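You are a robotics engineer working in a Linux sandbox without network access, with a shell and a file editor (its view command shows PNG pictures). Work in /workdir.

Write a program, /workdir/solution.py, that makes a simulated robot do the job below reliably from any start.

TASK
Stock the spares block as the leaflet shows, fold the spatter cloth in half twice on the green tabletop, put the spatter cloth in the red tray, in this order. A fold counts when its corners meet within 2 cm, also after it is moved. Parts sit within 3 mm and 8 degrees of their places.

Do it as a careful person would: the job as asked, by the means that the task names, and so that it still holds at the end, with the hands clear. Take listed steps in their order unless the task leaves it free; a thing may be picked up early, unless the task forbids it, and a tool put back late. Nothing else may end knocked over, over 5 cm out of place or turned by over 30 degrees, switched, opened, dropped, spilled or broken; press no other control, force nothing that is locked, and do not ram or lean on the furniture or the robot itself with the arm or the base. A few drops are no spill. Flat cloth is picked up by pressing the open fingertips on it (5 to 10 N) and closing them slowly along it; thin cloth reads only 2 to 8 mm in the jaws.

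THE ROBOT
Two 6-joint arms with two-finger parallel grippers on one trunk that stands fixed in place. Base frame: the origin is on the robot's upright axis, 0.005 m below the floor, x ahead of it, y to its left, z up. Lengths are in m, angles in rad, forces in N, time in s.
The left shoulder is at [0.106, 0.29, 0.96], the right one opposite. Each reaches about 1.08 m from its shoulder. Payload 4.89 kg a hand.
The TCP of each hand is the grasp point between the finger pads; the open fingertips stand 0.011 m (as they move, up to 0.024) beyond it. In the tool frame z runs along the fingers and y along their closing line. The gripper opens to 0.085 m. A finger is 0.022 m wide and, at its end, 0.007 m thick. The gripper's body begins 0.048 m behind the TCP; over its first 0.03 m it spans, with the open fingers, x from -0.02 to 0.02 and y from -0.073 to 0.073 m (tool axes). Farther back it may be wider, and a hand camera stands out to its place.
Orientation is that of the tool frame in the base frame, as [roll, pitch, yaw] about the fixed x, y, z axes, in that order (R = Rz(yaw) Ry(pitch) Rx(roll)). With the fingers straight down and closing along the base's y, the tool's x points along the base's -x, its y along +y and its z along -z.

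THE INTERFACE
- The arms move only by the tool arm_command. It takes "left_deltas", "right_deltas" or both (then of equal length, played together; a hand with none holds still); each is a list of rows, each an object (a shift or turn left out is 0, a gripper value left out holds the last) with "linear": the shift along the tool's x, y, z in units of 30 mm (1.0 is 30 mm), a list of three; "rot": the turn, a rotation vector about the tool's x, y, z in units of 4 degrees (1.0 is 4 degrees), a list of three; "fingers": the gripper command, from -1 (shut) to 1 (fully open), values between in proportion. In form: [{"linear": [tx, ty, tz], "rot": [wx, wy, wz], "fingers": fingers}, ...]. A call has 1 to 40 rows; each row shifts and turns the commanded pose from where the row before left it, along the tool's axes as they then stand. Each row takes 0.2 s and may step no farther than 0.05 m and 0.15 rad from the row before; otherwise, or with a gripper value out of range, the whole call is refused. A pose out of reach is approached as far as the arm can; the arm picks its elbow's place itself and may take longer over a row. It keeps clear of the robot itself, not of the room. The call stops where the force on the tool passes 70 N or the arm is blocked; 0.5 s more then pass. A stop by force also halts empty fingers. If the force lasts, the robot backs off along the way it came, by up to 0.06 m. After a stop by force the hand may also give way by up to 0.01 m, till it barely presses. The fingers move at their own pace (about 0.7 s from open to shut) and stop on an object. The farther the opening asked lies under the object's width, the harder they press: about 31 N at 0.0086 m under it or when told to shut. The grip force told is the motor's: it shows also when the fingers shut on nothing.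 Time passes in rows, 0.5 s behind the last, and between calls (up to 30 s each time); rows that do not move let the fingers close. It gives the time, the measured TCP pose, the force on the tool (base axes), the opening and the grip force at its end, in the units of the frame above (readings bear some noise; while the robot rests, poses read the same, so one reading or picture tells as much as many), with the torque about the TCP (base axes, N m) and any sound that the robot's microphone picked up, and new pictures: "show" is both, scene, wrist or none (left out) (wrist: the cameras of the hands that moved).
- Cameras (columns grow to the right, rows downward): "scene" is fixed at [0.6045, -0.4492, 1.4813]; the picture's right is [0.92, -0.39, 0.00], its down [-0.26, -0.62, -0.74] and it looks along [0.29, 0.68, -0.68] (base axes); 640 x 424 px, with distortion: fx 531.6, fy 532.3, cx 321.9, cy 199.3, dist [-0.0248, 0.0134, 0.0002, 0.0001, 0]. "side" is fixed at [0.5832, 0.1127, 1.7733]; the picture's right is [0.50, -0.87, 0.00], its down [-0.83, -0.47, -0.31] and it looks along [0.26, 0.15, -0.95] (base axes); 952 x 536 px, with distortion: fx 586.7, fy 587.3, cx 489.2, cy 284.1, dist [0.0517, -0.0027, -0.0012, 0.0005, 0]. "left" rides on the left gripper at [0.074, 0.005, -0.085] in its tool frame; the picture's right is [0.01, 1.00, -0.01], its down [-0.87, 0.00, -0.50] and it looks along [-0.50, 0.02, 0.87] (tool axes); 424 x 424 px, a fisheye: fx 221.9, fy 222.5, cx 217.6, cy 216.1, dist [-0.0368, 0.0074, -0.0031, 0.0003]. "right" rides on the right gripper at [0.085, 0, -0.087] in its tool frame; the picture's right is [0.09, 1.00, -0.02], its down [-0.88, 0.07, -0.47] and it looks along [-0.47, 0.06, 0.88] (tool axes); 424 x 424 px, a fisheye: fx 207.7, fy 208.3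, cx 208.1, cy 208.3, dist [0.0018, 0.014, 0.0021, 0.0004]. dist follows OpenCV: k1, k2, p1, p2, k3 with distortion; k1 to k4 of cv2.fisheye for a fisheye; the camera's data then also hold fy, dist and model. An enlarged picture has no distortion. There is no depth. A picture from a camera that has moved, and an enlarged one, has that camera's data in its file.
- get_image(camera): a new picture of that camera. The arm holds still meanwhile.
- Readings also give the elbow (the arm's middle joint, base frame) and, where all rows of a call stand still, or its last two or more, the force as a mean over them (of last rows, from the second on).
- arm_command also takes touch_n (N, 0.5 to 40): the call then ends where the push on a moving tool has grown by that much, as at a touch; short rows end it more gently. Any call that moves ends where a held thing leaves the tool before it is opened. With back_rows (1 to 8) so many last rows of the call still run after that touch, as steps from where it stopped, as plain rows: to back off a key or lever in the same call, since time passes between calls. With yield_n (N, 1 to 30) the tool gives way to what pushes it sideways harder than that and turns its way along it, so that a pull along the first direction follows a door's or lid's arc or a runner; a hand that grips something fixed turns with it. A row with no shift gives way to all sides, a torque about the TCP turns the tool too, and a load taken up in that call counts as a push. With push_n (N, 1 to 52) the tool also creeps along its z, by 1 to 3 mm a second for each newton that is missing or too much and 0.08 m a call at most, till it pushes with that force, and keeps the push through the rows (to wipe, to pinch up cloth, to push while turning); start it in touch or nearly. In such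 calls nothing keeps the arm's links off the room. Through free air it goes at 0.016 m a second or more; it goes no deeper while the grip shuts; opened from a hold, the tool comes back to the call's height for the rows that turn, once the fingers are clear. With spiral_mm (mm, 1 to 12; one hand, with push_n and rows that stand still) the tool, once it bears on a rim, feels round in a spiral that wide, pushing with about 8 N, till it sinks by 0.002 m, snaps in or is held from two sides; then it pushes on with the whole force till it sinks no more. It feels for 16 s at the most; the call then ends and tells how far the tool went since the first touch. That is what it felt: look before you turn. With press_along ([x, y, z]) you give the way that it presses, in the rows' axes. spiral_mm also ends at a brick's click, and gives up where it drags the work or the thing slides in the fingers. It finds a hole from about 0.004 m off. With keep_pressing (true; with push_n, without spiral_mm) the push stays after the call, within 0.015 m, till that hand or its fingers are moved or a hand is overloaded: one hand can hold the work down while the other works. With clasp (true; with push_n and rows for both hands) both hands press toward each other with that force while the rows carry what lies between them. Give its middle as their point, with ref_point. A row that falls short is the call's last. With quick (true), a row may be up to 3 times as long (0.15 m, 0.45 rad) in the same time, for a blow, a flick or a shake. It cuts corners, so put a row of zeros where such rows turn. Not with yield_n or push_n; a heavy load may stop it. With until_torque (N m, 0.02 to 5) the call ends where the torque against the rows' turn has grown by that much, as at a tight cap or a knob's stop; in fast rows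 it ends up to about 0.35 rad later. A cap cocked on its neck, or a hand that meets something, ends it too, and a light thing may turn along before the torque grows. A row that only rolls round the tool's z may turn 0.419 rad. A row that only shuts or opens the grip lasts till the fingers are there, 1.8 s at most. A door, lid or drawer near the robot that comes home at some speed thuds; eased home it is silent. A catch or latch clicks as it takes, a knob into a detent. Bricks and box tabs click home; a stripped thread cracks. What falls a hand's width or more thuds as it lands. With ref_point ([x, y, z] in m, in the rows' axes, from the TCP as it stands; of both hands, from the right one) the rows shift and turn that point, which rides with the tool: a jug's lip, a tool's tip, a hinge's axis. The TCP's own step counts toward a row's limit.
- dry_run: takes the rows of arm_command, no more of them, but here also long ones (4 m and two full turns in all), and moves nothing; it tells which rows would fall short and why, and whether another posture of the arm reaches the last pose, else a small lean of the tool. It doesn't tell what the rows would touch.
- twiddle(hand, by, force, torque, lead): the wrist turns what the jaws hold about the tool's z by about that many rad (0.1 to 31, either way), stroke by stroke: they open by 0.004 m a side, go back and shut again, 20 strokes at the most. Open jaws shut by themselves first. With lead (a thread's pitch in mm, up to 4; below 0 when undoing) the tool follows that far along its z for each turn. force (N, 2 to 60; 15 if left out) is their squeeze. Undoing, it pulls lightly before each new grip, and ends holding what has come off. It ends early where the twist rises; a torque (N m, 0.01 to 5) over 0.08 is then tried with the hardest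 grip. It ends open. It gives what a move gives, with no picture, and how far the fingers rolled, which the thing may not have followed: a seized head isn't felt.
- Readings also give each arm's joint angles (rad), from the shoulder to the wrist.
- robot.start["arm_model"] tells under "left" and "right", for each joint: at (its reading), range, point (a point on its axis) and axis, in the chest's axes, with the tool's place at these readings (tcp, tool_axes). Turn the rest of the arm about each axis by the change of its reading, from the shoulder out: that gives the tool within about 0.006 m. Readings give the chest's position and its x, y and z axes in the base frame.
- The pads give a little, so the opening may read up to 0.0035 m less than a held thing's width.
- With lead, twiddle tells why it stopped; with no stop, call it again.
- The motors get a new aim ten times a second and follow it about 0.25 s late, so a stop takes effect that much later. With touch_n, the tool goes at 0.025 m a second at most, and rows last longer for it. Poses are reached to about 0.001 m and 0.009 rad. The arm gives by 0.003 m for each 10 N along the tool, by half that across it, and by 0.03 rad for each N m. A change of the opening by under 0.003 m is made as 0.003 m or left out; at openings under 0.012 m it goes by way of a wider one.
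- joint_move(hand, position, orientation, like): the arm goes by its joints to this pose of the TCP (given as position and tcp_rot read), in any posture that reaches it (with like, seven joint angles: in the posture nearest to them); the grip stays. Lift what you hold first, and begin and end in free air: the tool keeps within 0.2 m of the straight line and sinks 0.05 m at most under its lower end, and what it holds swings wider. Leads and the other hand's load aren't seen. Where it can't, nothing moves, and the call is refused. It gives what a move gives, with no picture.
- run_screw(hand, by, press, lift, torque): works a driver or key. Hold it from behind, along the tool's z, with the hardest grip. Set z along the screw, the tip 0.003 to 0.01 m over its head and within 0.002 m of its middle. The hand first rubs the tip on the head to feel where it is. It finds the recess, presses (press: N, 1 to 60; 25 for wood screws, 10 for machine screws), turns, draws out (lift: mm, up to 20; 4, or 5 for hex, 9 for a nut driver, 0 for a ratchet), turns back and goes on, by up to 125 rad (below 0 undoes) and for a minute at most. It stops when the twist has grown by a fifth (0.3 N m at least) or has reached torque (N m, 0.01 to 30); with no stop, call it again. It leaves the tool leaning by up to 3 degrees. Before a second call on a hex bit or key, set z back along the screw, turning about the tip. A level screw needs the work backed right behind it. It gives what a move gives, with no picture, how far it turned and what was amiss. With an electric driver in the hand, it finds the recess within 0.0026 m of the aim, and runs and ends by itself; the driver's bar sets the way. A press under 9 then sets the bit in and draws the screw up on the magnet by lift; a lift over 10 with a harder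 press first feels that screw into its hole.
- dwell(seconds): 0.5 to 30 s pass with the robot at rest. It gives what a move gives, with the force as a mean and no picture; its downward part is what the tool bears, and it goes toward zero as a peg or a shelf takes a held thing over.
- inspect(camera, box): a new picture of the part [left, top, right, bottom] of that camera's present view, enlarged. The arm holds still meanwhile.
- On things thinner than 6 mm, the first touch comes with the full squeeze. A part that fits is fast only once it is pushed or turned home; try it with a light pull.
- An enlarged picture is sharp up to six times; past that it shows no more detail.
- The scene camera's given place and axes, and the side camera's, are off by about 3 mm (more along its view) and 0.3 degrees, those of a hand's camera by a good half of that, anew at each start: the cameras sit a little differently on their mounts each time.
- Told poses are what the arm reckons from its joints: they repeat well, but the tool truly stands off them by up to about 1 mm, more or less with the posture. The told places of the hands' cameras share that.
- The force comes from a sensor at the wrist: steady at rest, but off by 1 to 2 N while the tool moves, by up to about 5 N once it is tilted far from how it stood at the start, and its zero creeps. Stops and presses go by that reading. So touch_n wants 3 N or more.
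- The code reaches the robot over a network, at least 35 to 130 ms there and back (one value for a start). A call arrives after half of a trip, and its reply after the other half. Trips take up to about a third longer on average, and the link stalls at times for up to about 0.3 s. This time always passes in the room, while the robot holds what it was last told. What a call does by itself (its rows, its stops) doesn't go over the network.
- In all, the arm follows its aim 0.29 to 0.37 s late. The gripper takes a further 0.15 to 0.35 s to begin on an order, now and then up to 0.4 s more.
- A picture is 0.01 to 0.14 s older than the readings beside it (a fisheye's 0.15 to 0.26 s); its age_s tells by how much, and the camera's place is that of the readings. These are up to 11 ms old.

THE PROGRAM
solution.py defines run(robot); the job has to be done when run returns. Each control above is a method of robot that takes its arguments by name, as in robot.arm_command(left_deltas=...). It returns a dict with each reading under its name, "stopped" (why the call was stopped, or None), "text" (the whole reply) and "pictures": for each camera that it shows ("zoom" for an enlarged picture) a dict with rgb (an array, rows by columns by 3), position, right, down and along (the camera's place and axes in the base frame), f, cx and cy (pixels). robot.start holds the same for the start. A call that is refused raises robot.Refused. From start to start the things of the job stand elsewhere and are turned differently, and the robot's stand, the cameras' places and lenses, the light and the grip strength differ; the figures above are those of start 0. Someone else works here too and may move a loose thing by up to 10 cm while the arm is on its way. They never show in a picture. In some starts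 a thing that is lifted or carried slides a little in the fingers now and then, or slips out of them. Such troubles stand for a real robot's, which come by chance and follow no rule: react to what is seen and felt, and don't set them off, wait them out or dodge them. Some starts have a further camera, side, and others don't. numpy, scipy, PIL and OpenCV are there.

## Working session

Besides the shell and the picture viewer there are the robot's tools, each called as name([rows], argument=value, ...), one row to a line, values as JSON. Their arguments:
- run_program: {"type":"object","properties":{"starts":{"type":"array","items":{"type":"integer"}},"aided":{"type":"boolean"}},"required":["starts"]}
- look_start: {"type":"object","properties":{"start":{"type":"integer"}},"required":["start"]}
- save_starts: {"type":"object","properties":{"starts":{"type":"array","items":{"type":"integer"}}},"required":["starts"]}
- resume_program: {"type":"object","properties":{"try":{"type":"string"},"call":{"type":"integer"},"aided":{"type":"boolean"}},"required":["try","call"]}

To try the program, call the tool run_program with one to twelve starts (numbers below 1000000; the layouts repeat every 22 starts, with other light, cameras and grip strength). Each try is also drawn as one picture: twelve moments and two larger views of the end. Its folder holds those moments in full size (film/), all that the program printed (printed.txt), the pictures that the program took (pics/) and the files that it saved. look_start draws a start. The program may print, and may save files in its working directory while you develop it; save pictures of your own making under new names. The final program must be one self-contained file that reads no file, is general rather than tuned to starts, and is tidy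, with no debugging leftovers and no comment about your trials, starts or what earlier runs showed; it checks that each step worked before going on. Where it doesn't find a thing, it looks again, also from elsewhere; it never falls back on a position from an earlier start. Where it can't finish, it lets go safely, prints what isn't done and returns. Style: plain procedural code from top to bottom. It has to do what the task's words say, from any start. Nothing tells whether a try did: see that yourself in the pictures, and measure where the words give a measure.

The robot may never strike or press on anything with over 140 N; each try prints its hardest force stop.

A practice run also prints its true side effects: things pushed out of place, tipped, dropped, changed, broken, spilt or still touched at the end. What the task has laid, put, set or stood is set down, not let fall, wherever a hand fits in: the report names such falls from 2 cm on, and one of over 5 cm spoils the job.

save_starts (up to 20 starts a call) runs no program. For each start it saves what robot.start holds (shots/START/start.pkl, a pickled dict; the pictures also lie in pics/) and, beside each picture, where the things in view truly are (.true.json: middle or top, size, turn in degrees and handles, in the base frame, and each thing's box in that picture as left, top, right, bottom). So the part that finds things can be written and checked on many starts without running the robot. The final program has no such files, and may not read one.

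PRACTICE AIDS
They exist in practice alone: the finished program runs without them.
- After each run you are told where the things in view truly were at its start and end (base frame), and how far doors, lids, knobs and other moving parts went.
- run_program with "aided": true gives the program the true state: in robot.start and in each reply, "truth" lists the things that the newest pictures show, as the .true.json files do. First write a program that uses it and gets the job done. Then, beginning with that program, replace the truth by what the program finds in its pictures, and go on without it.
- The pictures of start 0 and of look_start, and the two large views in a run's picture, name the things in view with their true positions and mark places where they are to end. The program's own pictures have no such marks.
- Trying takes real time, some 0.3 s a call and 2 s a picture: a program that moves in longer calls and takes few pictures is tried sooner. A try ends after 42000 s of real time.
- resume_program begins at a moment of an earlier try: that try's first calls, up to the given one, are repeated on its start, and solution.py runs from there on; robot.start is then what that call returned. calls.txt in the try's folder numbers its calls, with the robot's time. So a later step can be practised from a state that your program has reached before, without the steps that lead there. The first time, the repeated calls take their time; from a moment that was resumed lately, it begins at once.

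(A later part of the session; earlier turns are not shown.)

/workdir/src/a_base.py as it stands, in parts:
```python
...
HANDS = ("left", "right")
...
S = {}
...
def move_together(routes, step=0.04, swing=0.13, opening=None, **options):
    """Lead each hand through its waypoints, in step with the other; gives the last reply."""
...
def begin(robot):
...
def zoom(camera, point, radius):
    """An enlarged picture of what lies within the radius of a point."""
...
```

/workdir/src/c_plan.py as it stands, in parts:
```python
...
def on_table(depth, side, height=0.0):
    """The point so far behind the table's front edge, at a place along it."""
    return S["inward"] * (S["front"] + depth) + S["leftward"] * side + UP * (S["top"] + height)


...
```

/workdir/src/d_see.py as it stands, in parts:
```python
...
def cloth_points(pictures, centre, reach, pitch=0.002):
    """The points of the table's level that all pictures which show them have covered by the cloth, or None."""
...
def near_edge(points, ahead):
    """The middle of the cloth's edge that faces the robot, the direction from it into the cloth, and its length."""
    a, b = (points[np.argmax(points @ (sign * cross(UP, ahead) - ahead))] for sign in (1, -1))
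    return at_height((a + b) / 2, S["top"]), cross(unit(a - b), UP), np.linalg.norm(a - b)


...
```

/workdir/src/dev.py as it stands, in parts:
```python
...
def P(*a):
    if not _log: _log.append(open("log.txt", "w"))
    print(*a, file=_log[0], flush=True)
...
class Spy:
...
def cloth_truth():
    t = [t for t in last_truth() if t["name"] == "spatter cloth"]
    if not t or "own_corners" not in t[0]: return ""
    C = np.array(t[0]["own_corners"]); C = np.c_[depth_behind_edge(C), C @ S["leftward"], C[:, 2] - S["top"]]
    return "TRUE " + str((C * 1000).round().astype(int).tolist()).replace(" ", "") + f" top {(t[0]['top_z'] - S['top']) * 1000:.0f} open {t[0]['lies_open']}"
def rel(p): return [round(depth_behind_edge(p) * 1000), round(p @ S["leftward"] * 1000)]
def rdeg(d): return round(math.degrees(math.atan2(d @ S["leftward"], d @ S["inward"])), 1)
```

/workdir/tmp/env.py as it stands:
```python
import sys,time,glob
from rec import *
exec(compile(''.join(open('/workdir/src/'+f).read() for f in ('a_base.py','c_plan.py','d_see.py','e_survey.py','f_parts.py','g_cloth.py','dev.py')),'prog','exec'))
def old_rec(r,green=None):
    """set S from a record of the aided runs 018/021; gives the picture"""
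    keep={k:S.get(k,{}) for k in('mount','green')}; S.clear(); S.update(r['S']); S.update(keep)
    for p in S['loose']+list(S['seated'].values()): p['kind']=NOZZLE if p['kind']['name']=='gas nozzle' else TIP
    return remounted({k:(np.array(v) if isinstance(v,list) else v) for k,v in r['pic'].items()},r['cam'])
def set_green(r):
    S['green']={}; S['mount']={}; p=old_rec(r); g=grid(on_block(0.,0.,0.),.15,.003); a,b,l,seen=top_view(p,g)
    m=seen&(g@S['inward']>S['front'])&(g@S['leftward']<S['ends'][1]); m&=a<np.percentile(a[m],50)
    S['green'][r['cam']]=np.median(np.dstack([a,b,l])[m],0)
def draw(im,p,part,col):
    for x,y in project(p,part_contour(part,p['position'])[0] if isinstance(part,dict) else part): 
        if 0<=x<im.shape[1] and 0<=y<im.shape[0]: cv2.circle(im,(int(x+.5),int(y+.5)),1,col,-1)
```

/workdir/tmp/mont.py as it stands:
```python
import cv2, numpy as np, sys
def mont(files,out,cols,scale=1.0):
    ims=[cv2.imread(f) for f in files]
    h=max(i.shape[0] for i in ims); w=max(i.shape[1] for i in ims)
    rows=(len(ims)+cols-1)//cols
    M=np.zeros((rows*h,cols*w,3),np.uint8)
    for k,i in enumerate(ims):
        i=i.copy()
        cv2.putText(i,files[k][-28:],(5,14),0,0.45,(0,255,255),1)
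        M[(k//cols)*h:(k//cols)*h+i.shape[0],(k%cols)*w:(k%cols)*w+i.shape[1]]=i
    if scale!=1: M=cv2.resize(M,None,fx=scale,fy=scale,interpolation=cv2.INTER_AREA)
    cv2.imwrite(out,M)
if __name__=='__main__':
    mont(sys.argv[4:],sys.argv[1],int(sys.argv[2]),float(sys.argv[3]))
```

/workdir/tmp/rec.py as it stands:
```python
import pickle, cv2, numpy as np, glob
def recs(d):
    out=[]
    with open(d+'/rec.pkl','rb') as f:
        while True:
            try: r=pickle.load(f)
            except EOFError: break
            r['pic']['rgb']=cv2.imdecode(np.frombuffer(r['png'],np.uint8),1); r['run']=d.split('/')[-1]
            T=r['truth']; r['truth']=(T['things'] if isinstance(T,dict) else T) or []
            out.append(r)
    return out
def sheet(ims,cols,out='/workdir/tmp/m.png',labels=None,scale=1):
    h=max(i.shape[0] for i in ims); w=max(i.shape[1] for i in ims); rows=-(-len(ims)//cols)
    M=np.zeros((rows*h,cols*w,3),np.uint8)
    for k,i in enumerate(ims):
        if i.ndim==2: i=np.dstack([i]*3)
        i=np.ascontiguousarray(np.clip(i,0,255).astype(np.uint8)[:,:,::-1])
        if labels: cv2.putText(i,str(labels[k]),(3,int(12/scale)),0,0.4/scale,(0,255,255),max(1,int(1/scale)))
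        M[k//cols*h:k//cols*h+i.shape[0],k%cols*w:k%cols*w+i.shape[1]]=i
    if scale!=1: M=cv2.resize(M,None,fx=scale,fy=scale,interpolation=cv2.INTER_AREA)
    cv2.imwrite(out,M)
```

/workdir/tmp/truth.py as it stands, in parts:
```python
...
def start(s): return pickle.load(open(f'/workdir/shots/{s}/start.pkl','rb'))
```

```bash
cd /workdir; N=20 ./show 1 6 0.5
```

```text
3 475 see_cloth (left) -> [260, 126]@2.7 310x282 f0.95 TRUE [[100,260,1],[114,-19,2],[404,11,1],[389,255,1]] top 25 open 0.97 w 25.1 85.1
19 515 see_cloth (left) -> [147, 192]@-16.2 230x117 f0.83 TRUE [[47,257,1],[96,251,1],[244,122,1],[121,203,1]] top 50 open 0.26 w 52.1 52.1
25 531 see_cloth (left) -> [34, 194]@11.2 125x226 f0.80 TRUE [[71,314,1],[78,259,1],[52,80,1],[42,219,1]] top 53 open 0.25 w 85.1 52.1
  peek TRUE [[63,293,1],[-3,244,31],[4,205,1],[43,228,1]] top 144 open 0.19 w 2.3 52.1
  peek TRUE [[136,303,1],[109,236,2],[90,202,3],[100,233,1]] top 117 open 0.2 w 2.3 52.1
lower [30, 198] ([110, 215], -15.7) TRUE [[136,303,1],[106,237,3],[90,202,3],[100,233,1]] top 117 open 0.2 w 2.3 52.1
  peek TRUE [[136,305,1],[103,239,1],[91,201,1],[100,233,1]] top 49 open 0.22 w 2.3 52.1
41 562 see_cloth (left) -> [123, 194]@-39.0 129x211 f0.75 TRUE [[136,305,1],[103,238,1],[91,202,2],[101,233,1]] top 50 open 0.23 w 18.5 52.1
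47 576 see_tray (left) -> {} TRUE [[56,336,1],[2,223,1],[13,187,2],[3,217,1]] top 38 open 0.25 w 84.8 52.1
49 579 see_cloth (left) -> [42, 212]@-1.1 119x248 f0.73 TRUE [[56,336,1],[3,223,1],[13,187,2],[3,217,1]] top 38 open 0.25 w 84.8 52.1
55 590 clamp_overhang (left,[42, 212]@-1.1 119x248 f0.73) -> None 
57 595 see_tray (left) -> {} TRUE [[56,336,1],[3,223,1],[13,187,2],[3,217,1]] top 39 open 0.24 w 55.1 52.1
```

View /workdir/tmp/m.png

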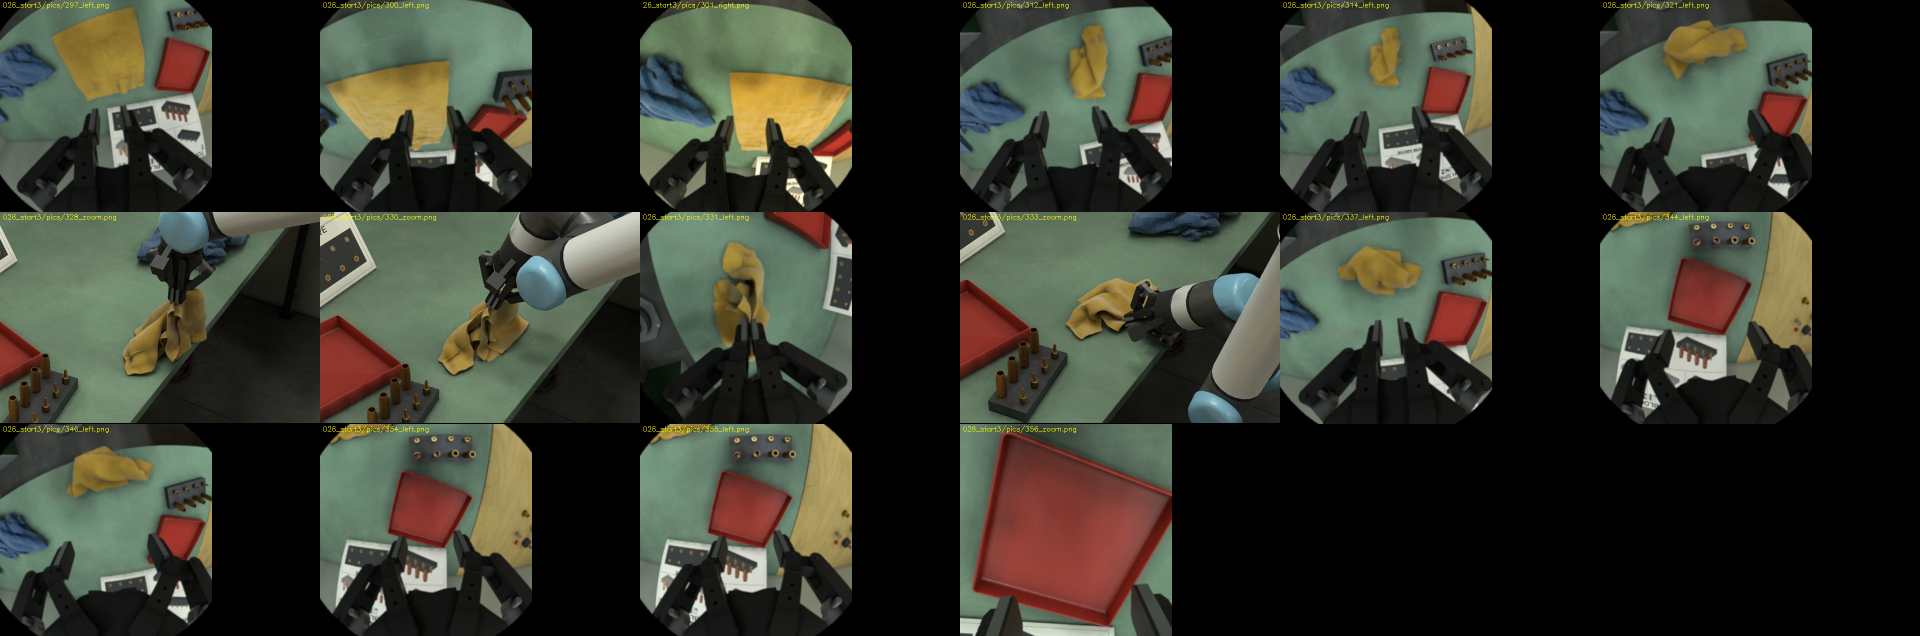

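```bash
cd /workdir && d=$(./last); sed -n 255,270p $d/calls.txt | tr '\n' ';'; ls $d/film; cd tmp; python - <<'E'
from env import *
R=recs('/workdir/runs/026_start3')
Q=[r for r in R if 'pinch_corners' in r['tags']]
S['green']=R[-1]['S']['green']; ps=[old_rec(r) for r in Q]; S['last']={'truth':Q[0]['truth']}; print(cloth_truth())
for pp in ([ps[0]],[ps[1]],ps):
    pts=cloth_points(pp,on_table(.1,.12),.25); e=near_edge(pts,S['inward']); print(rel(e[0]),rdeg(e[1]),e[2])
E
python mont.py m.png 4 0.6 $(ls $d/film/* | head -4)
```

```text
255 479.9 s arm_command;256 482.9 s arm_command;257 483.0 s get_image;258 483.0 s get_image;259 484.4 s arm_command;260 489.4 s arm_command;261 490.5 s arm_command;262 494.2 s arm_command;263 500.1 s arm_command;264 501.4 s arm_command;265 507.2 s arm_command;266 508.6 s arm_command;267 513.3 s arm_command;268 513.3 s get_image;269 515.2 s arm_command;270 515.2 s get_image;00_468s.png
01_472s.png
02_472s.png
03_500s.png
04_500s.png
05_527s.png
06_527s.png
07_544s.png
08_544s.png
09_576s.png
10_576s.png
11_595s.png
TRUE [[100,260,1],[114,-19,2],[404,11,1],[389,255,1]] top 25 open 0.97
[107, 121] 3.1 0.27635484435775687
[113, 119] 1.4 0.27687542325024084
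[110, 120] 2.7 0.27846005099475224
```

View /workdir/tmp/m.png

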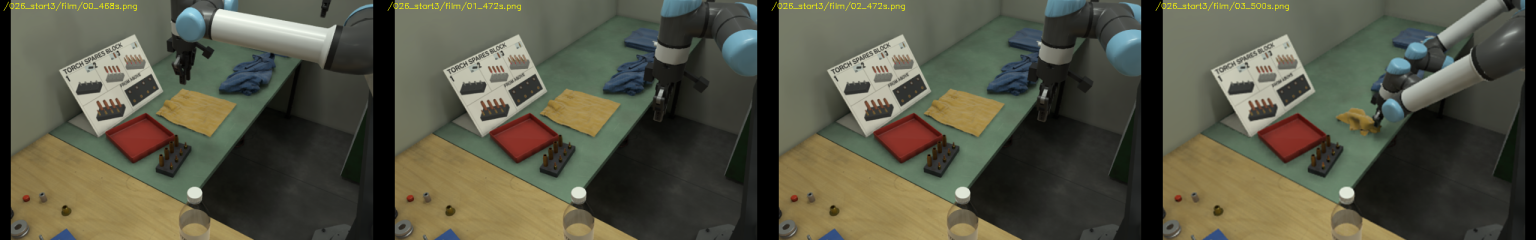

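```bash
cd /workdir && cat > src/x17.py <<'E'

def run(robot):
    begin(Spy(robot))
    P(S["width"], robot.start["left_gripper_force"], robot.start["right_gripper_force"], S["pose"]["left"][0], S["pose"]["right"][0])
    for dz in (0, 0.03, 0.06, 0.06, 0.07, 0.07):
        if dz:
            r = move_together({h: [(S["aim"][h][0] + [0.008, 0, dz], S["aim"][h][1])] for h in HANDS}, step=0.02)
            P(S["width"], r["left_gripper_force"], r["right_gripper_force"], S["force"], r["stopped"])
        for h in HANDS: zoom(h, S["pose"][h][0] + S["pose"][h][1][:, 2] * 0.024, 0.04)
E
./mk x17
```

```text
(no output)
```

resume_program(try="026_start3", call=260)

```text
start 3: the program ran to its end; ended at 498 s after 19 calls; force stops 0; side effects: kit cloth is still touched; picture: runs/027_start3/film.png
truly, at the start (base frame, m): spares block middle [0.808, 0.37, 0.766], turned -88.0 degrees; gas nozzle middle [0.734, 0.411, 0.769], turned -30.0 degrees; contact tip middle [0.747, 0.266, 0.75], turned 69.0 degrees; gas nozzle middle [0.728, 0.49, 0.769], turned -54.0 degrees; contact tip middle [0.697, 0.226, 0.75], turned 79.0 degrees; gas nozzle middle [0.744, 0.35, 0.769], turned -34.0 degrees; contact tip middle [0.792, 0.183, 0.75], turned 87.0 degrees; gas nozzle middle [0.682, 0.306, 0.769], turned -128.0 degrees; contact tip middle [0.913, 0.191, 0.75], turned 83.0 degrees; spatter cloth middle [0.88, 0.034, 0.745], its own corners [[0.741, 0.181, 0.745], [0.726, -0.097, 0.746], [1.019, -0.097, 0.745], [1.028, 0.147, 0.745]], 97% lying open; green tabletop top [0.934, -0.369, 0.744], turned -96.0 degrees; red tray top [0.994, 0.322, 0.748], turned -112.0 degrees; water bottle middle [0.57, 0.681, 0.88], turned 150.0 degrees; blue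 work t-shirt middle [0.749, -0.38, 0.766], its own corners (two of the hem, then the upper outer ends) [[0.843, -0.191, 0.745], [0.752, -0.323, 0.745], [0.86, -0.426, 0.756], [0.837, -0.263, 0.76]], the middle of its top edge [0.747, -0.543, 0.785], 23% lying open
truly, at the end (base frame, m): spares block middle [0.808, 0.37, 0.766], turned -88.0 degrees; gas nozzle middle [0.828, 0.351, 0.791], turned 45.0 degrees; contact tip middle [0.79, 0.31, 0.777], turned 154.0 degrees; gas nozzle middle [0.827, 0.391, 0.791], turned -24.0 degrees; contact tip middle [0.786, 0.429, 0.777], turned 121.0 degrees; gas nozzle middle [0.83, 0.311, 0.791], turned -33.0 degrees; contact tip middle [0.787, 0.389, 0.777], turned 148.0 degrees; gas nozzle middle [0.826, 0.43, 0.791], turned 23.0 degrees; contact tip middle [0.789, 0.35, 0.777], turned 61.0 degrees; spatter cloth middle [0.822, 0.117, 0.881], its own corners [[0.778, 0.135, 1.018], [0.765, 0.127, 0.817], [0.861, 0.021, 0.745], [0.822, 0.205, 0.823]], 16% lying open; green tabletop top [0.934, -0.369, 0.744], turned -96.0 degrees; red tray top [0.994, 0.322, 0.748], turned -112.0 degrees; red tray middle [0.994, 0.322, 0.761], turned -112.0 degrees; blue work t-shirt middle [0.749, -0.38, 0.766], its own corners (two of the hem, then the upper outer ends) [[0.843, -0.191, 0.745], [0.752, -0.323, 0.745], [0.86, -0.426, 0.756], [0.837, -0.263, 0.76]], the middle of its top edge [0.747, -0.543, 0.785], 23% lying open
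```

```bash
cd /workdir; N=20 ./show 1 6 0.5
```

```text
{'left': 0.0023, 'right': 0.002} 27.5 0.3 [0.7568 0.1233 0.7711] [ 0.7492 -0.0359  0.7715]
{'left': 0.0023, 'right': 0.002} 27.5 0.1 {'left': array([-0.5,  1.3, -0.7]), 'right': array([ 0.7, -0.4, -1.2])} None
{'left': 0.0023, 'right': 0.0} 27.5 22.4 {'left': array([ 0.4,  1. , -0.4]), 'right': array([ 0.8,  0. , -1.4])} None
{'left': 0.0023, 'right': 0.0} 28.1 22.6 {'left': array([-0.4,  0.9, -0.4]), 'right': array([ 0.5, -0.2, -1.1])} None
{'left': 0.0023, 'right': 0.0} 27.6 22.3 {'left': array([-0.7,  1.1, -0.7]), 'right': array([ 0.7, -0.1, -1.4])} None
{'left': 0.0023, 'right': 0.0} 27.8 22.8 {'left': array([ 0. ,  0.8, -0.8]), 'right': array([ 0.9, -0.1, -1.2])} None
```

View /workdir/tmp/m.png

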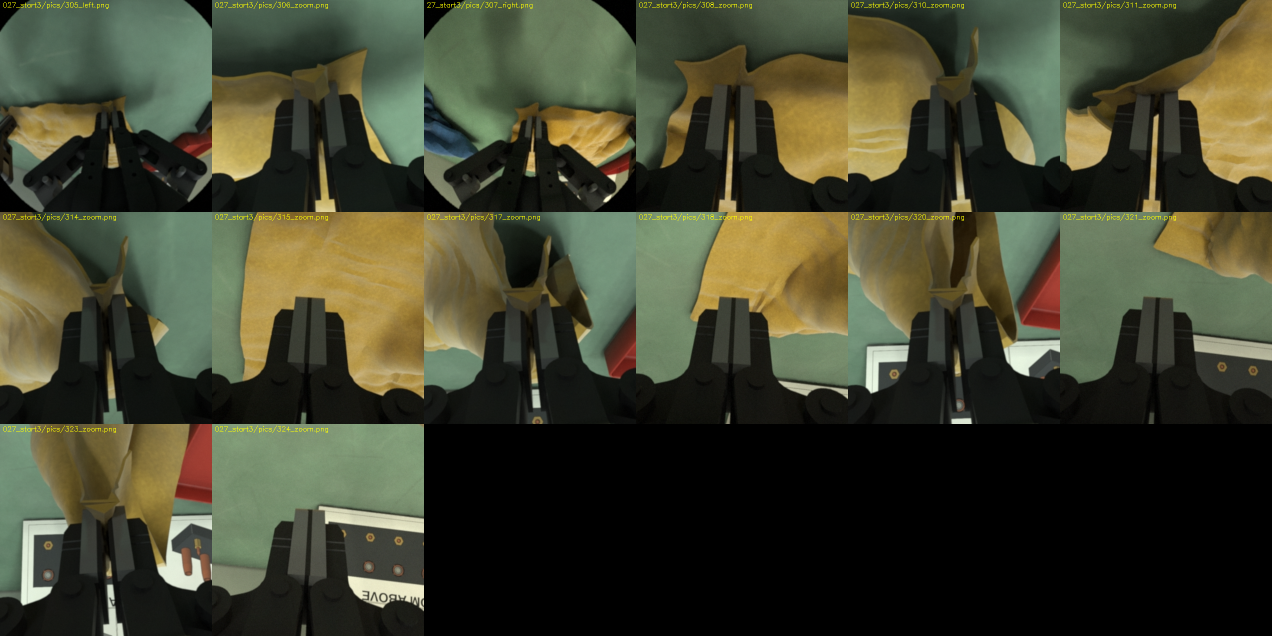

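```bash
cd /workdir && ls src && wc -l src/* && cat mk last show
```

```text
a_base.py
c_plan.py
d_see.py
dev.py
e_survey.py
f_parts.py
g_cloth.py
x1.py
x10.py
x11.py
x12.py
x13.py
x14.py
x15.py
x16.py
x17.py
x2.py
x3.py
x4.py
x5.py
x6.py
x7.py
x8.py
x9.py
   279 src/a_base.py
   290 src/c_plan.py
   434 src/d_see.py
    92 src/dev.py
   197 src/e_survey.py
   138 src/f_parts.py
   243 src/g_cloth.py
    41 src/x1.py
    34 src/x10.py
   147 src/x11.py
    33 src/x12.py
    11 src/x13.py
    31 src/x14.py
    35 src/x15.py
    27 src/x16.py
     9 src/x17.py
    33 src/x2.py
    35 src/x3.py
    31 src/x4.py
    39 src/x5.py
    35 src/x6.py
    29 src/x7.py
    41 src/x8.py
    35 src/x9.py
  2319 total
#!/bin/bash
cd /workdir; cat src/a_base.py src/c_plan.py src/d_see.py src/e_survey.py src/f_parts.py $(ls src/g_*.py 2>/dev/null) src/dev.py src/$1.py > solution.py && python -c "import solution"
#!/bin/bash
ls -d /workdir/runs/* | tail -${1:-1} | head -1
#!/bin/bash
# show [k] [cols] [scale] : log + montage of the pictures of the k-th last run
d=$(/workdir/last $1); cut -c1-${W:-220} $d/log.txt; python /workdir/tmp/mont.py /workdir/tmp/m.png ${2:-3} ${3:-0.7} $(ls $d/pics/*.png | grep -v "${X:-scene.png}" | tail -${N:-12})
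```

```bash
cd /workdir && cat src/a_base.py
```

```text
import math

import cv2
import numpy as np
from scipy import ndimage
from scipy.optimize import least_squares
from scipy.spatial.transform import Rotation

UP = np.array([0.0, 0.0, 1.0])
HANDS = ("left", "right")
FULL_OPENING = 0.085
USUAL_TABLE_HEIGHT = 0.75

# What the program knows at the moment: the robot, its last readings and what it has seen.
S = {}


# ---------------------------------------------------------------- geometry

def unit(v):
    v = np.asarray(v, float)
    return v / max(np.linalg.norm(v), 1e-12)


def cross(a, b):
    return np.array([a[1] * b[2] - a[2] * b[1], a[2] * b[0] - a[0] * b[2], a[0] * b[1] - a[1] * b[0]])


def heading(angle):
    return np.array([math.cos(angle), math.sin(angle), 0.0])


def bearing(direction):
    return math.atan2(direction[1], direction[0])


def at_height(point, z):
    return np.array([point[0], point[1], z])


def turn(axis, angle):
    return Rotation.from_rotvec(unit(axis) * angle).as_matrix()


def tool_frame(along, closing):
    """Orientation with the fingers along one direction and closing along another."""
    z = unit(along)
    y = unit(closing - z * (closing @ z))
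    return np.column_stack([cross(y, z), y, z])


# ---------------------------------------------------------------- the arms

def read_arm(start, hand):
    """Link lengths of an arm, from the model that the robot gives."""
    model = start["arm_model"][hand]
    point, axis = np.array(model["point"]), np.array(model["axis"])
    side = axis[1]
    flat = point - np.outer(point @ side, side)
    tcp = np.array(model["tcp"])
    return {"shoulder": np.array(start["chest position"]) + point[0],
            "upper": np.linalg.norm(flat[3] - flat[1]),
            "fore": np.linalg.norm(flat[4] - flat[3]),
            "offset": (point[5] - point[0]) @ side,
            "wrist": abs((point[6] - point[5]) @ axis[5]),
            "tool": abs((tcp - point[5]) @ axis[6]),
            "bend": model["range"][4],
            "roll": model["range"][6][1]}


def wrist_axes(hand, p, z):
    """The wrist's middle, the normal of the arm's plane and the axis of the fifth joint."""
    arm = S["arm"][hand]
    middle = p - arm["tool"] * z
    d = middle - arm["shoulder"]
    azimuth = math.atan2(d[1], d[0]) - math.asin(arm["offset"] / max(math.hypot(d[0], d[1]), 0.15))
    side = heading(azimuth + math.pi / 2)
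    return middle, side, unit(cross(z, side))


def posture(hand, p, R):
    """How much reach is to spare at a pose, the last joint's angle and the places of the wrist joints."""
    arm = S["arm"][hand]
    middle, side, fifth = wrist_axes(hand, p, R[:, 2])
    second = middle - arm["wrist"] * fifth
    first = second - arm["offset"] * side
    spare = arm["upper"] + arm["fore"] - np.linalg.norm(first - arm["shoulder"])
    roll = math.atan2(fifth @ R[:, 1], -fifth @ R[:, 0])
    return spare, roll, (middle, second, first)


def rolled(hand, p, z, roll):
    """The orientation with the fingers along z and the last joint at the given angle."""
    fifth = wrist_axes(hand, p, z)[2]
    x = -fifth * math.cos(roll) - cross(z, fifth) * math.sin(roll)
    return np.column_stack([x, cross(z, x), z])


def reaches(hand, p, R, margin=0.012):
    """Whether the arm takes a pose inside its joints' ranges and away from the wrist's singular posture."""
    arm = S["arm"][hand]
    spare, roll, (_, second, first) = posture(hand, p, R)
    side = (second - first) / arm["offset"]
    if not margin < spare < 0.58 or abs(roll) > arm["roll"] - 0.08 or abs(side @ R[:, 2]) > 0.85:
        return False
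    span = np.linalg.norm(first - arm["shoulder"])
    bend = (math.acos((first - arm["shoulder"])[2] / span)
            + math.acos((arm["fore"] ** 2 + span ** 2 - arm["upper"] ** 2) / (2 * arm["fore"] * span))
            + math.atan2(R[:, 2] @ cross(side, UP), -R[2, 2]))
    return arm["bend"][0] + 0.1 < bend < arm["bend"][1] - 0.1


def note(reply):
    """Keep the readings of a reply."""
    for hand in HANDS:
        if hand + "_position" in reply:
            S["pose"][hand] = (np.array(reply[hand + "_position"], float),
                               Rotation.from_euler("xyz", reply[hand + "_tcp_rot"]).as_matrix())
            S["width"][hand] = reply[hand + "_width"]
            S["force"][hand] = np.array(reply[hand + "_ft_force"], float)
    return reply


def between(hand, a, b, count):
    """Poses from a to b; the last joint turns the way that stays inside its range."""
    (p0, R0), (p1, R1) = a, b
    r0, r1 = posture(hand, p0, R0)[1], posture(hand, p1, R1)[1]
    poses = []
    for t in np.arange(1, count + 1) / count:
        p = p0 + t * (p1 - p0)
        poses.append((p, rolled(hand, p, unit((1 - t) * R0[:, 2] + t * R1[:, 2]), r0 + t * (r1 - r0))))
    return poses


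def angle_between(R0, R1):
    return math.acos(np.clip((np.trace(R0.T @ R1) - 1) / 2, -1, 1))


def rows_needed(hand, a, b, step, swing):
    count = max(1, math.ceil(np.linalg.norm(b[0] - a[0]) / step),
                math.ceil(abs(posture(hand, *a)[1] - posture(hand, *b)[1])))
    while count < 200:
        poses = [a] + between(hand, a, b, count)
        fastest = max(angle_between(u[1], v[1]) for u, v in zip(poses, poses[1:]))
        if fastest <= swing:
            break
        count = math.ceil(count * fastest / swing)
    return count


def rows_through(pose, poses, openings):
    rows = []
    for (p0, R0), (p1, R1) in zip([pose] + poses, poses):
        rows.append({"linear": (R0.T @ (p1 - p0) / 0.03).tolist(),
                     "rot": (Rotation.from_matrix(R0.T @ R1).as_rotvec() / math.radians(4)).tolist()})
    for row, opening in zip(rows, openings):
        row["fingers"] = float(np.clip(2 * opening / FULL_OPENING - 1, -1, 1))
    return rows


def send(paths, openings=(), **options):
    """One call through the poses of each hand. The robot's aim is tracked, or read where it has strayed."""
    deltas = {hand + "_deltas": rows_through(S["aim"][hand], poses, openings) for hand, poses in paths.items()}
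    reply = note(S["robot"].arm_command(**deltas, **options))
    for hand, poses in paths.items():
        (p, R), (q, Q) = poses[-1], S["pose"][hand]
        if reply["stopped"] or np.linalg.norm(p - q) > 0.0015:
            p = q
        S["aim"][hand] = (p, Q if angle_between(R, Q) > 0.015 else R)
    return reply


def move_together(routes, step=0.04, swing=0.13, opening=None, **options):
    """Lead each hand through its waypoints, in step with the other; gives the last reply."""
    legs = {hand: list(zip([S["aim"][hand]] + route, route)) for hand, route in routes.items()}
    paths = {hand: [] for hand in routes}
    for ends in zip(*legs.values()):
        count = max(rows_needed(hand, a, b, step, swing) for hand, (a, b) in zip(legs, ends))
        for hand, (a, b) in zip(legs, ends):
            paths[hand] += between(hand, a, b, count)
    for first in range(0, max(len(poses) for poses in paths.values()), 40):
        reply = send({hand: poses[first:first + 40] for hand, poses in paths.items()},
                     [] if opening is None else [opening], **options)
        if reply["stopped"]:
            break
    return reply


def move(hand, route, **options):
    return move_together({hand: route}, **options)


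def arrived(hand, pose, within=0.004):
    p, R = S["pose"][hand]
    return np.linalg.norm(p - pose[0]) < within and angle_between(R, pose[1]) < 0.06


def go(hand, route, **options):
    """Move through free air; whether the hand got there."""
    return not move(hand, route, **options)["stopped"] and arrived(hand, route[-1], 0.008)


def set_fingers(hand, opening):
    send({hand: [S["aim"][hand]]}, [opening])
    return S["width"][hand]


def begin(robot):
    S.clear()
    S.update(robot=robot, pose={}, width={}, force={}, mount={}, green={}, loose=[], seated={}, scale=1.0,
             top=USUAL_TABLE_HEIGHT, block=None, cloth=None, taken=None,
             arm={hand: read_arm(robot.start, hand) for hand in HANDS})
    note(robot.start)
    S["aim"] = dict(S["pose"])
    S["cameras"] = {name: remounted(picture, name) for name, picture in robot.start["pictures"].items()}


# ---------------------------------------------------------------- the cameras

def camera_axes(picture):
    return np.column_stack([picture["right"], picture["down"], picture["along"]])


def project(picture, points):
    """Pixels of points of the base frame."""
    c = (np.asarray(points, float) - picture["position"]) @ camera_axes(picture)
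    depth = np.maximum(c[..., 2], 1e-3)
    x, y = c[..., 0] / depth, c[..., 1] / depth
    k = picture.get("dist")
    if picture.get("model") == "fisheye":
        r = np.maximum(np.hypot(x, y), 1e-9)
        a = np.arctan(r)
        gain = a * (1 + k[0] * a ** 2 + k[1] * a ** 4 + k[2] * a ** 6 + k[3] * a ** 8) / r
        x, y = x * gain, y * gain
    elif k is not None:
        rr = np.minimum(x * x + y * y, 2.0)
        gain = 1 + k[0] * rr + k[1] * rr ** 2 + k[4] * rr ** 3
        x, y = (x * gain + 2 * k[2] * x * y + k[3] * (rr + 2 * x * x),
                y * gain + k[2] * (rr + 2 * y * y) + 2 * k[3] * x * y)
    return np.stack([picture["f"] * x + picture["cx"], picture.get("fy", picture["f"]) * y + picture["cy"]], -1)


def remounted(picture, camera):
    """A picture with its camera's name, the pose of the hand that bears it, and the correction of its mount."""
    shift, twist = S["mount"].get(camera, (np.zeros(3), np.zeros(3)))
    axes = camera_axes(picture)
    right, down, along = (axes @ Rotation.from_rotvec(twist).as_matrix()).T
    return dict(picture, position=picture["position"] + axes @ shift, right=right, down=down, along=along,
                camera=camera, hands={hand: (S["pose"][hand], S["width"][hand]) for hand in HANDS})


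def look(camera):
    return remounted(S["robot"].get_image(camera=camera)["pictures"][camera], camera)


def present_view(camera):
    """The data of a camera as it stands now."""
    if camera not in S["cameras"]:
        S["cameras"][camera] = look(camera)
    picture = S["cameras"][camera]
    if camera not in HANDS:
        return picture
    (p0, R0), (p, R) = picture["hands"][camera][0], S["pose"][camera]
    return dict(picture, position=p + R @ R0.T @ (picture["position"] - p0),
                **{key: R @ R0.T @ picture[key] for key in ("right", "down", "along")})


def zoom(camera, point, radius):
    """An enlarged picture of what lies within the radius of a point."""
    view = present_view(camera)
    ray = unit(point - view["position"])
    a = unit(cross(ray, view["down"]))
    b = cross(ray, a)
    pixels = project(view, [point + radius * d for d in (a, -a, b, -b)])
    height, width = view["rgb"].shape[:2]
    low = np.clip(pixels.min(0), 0, [width - 20, height - 20])
    high = np.clip(pixels.max(0), low + 20, [width, height])
    box = [int(round(v)) for v in (*low, *high)]
    return remounted(S["robot"].inspect(camera=camera, box=box)["pictures"]["zoom"], camera)
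```

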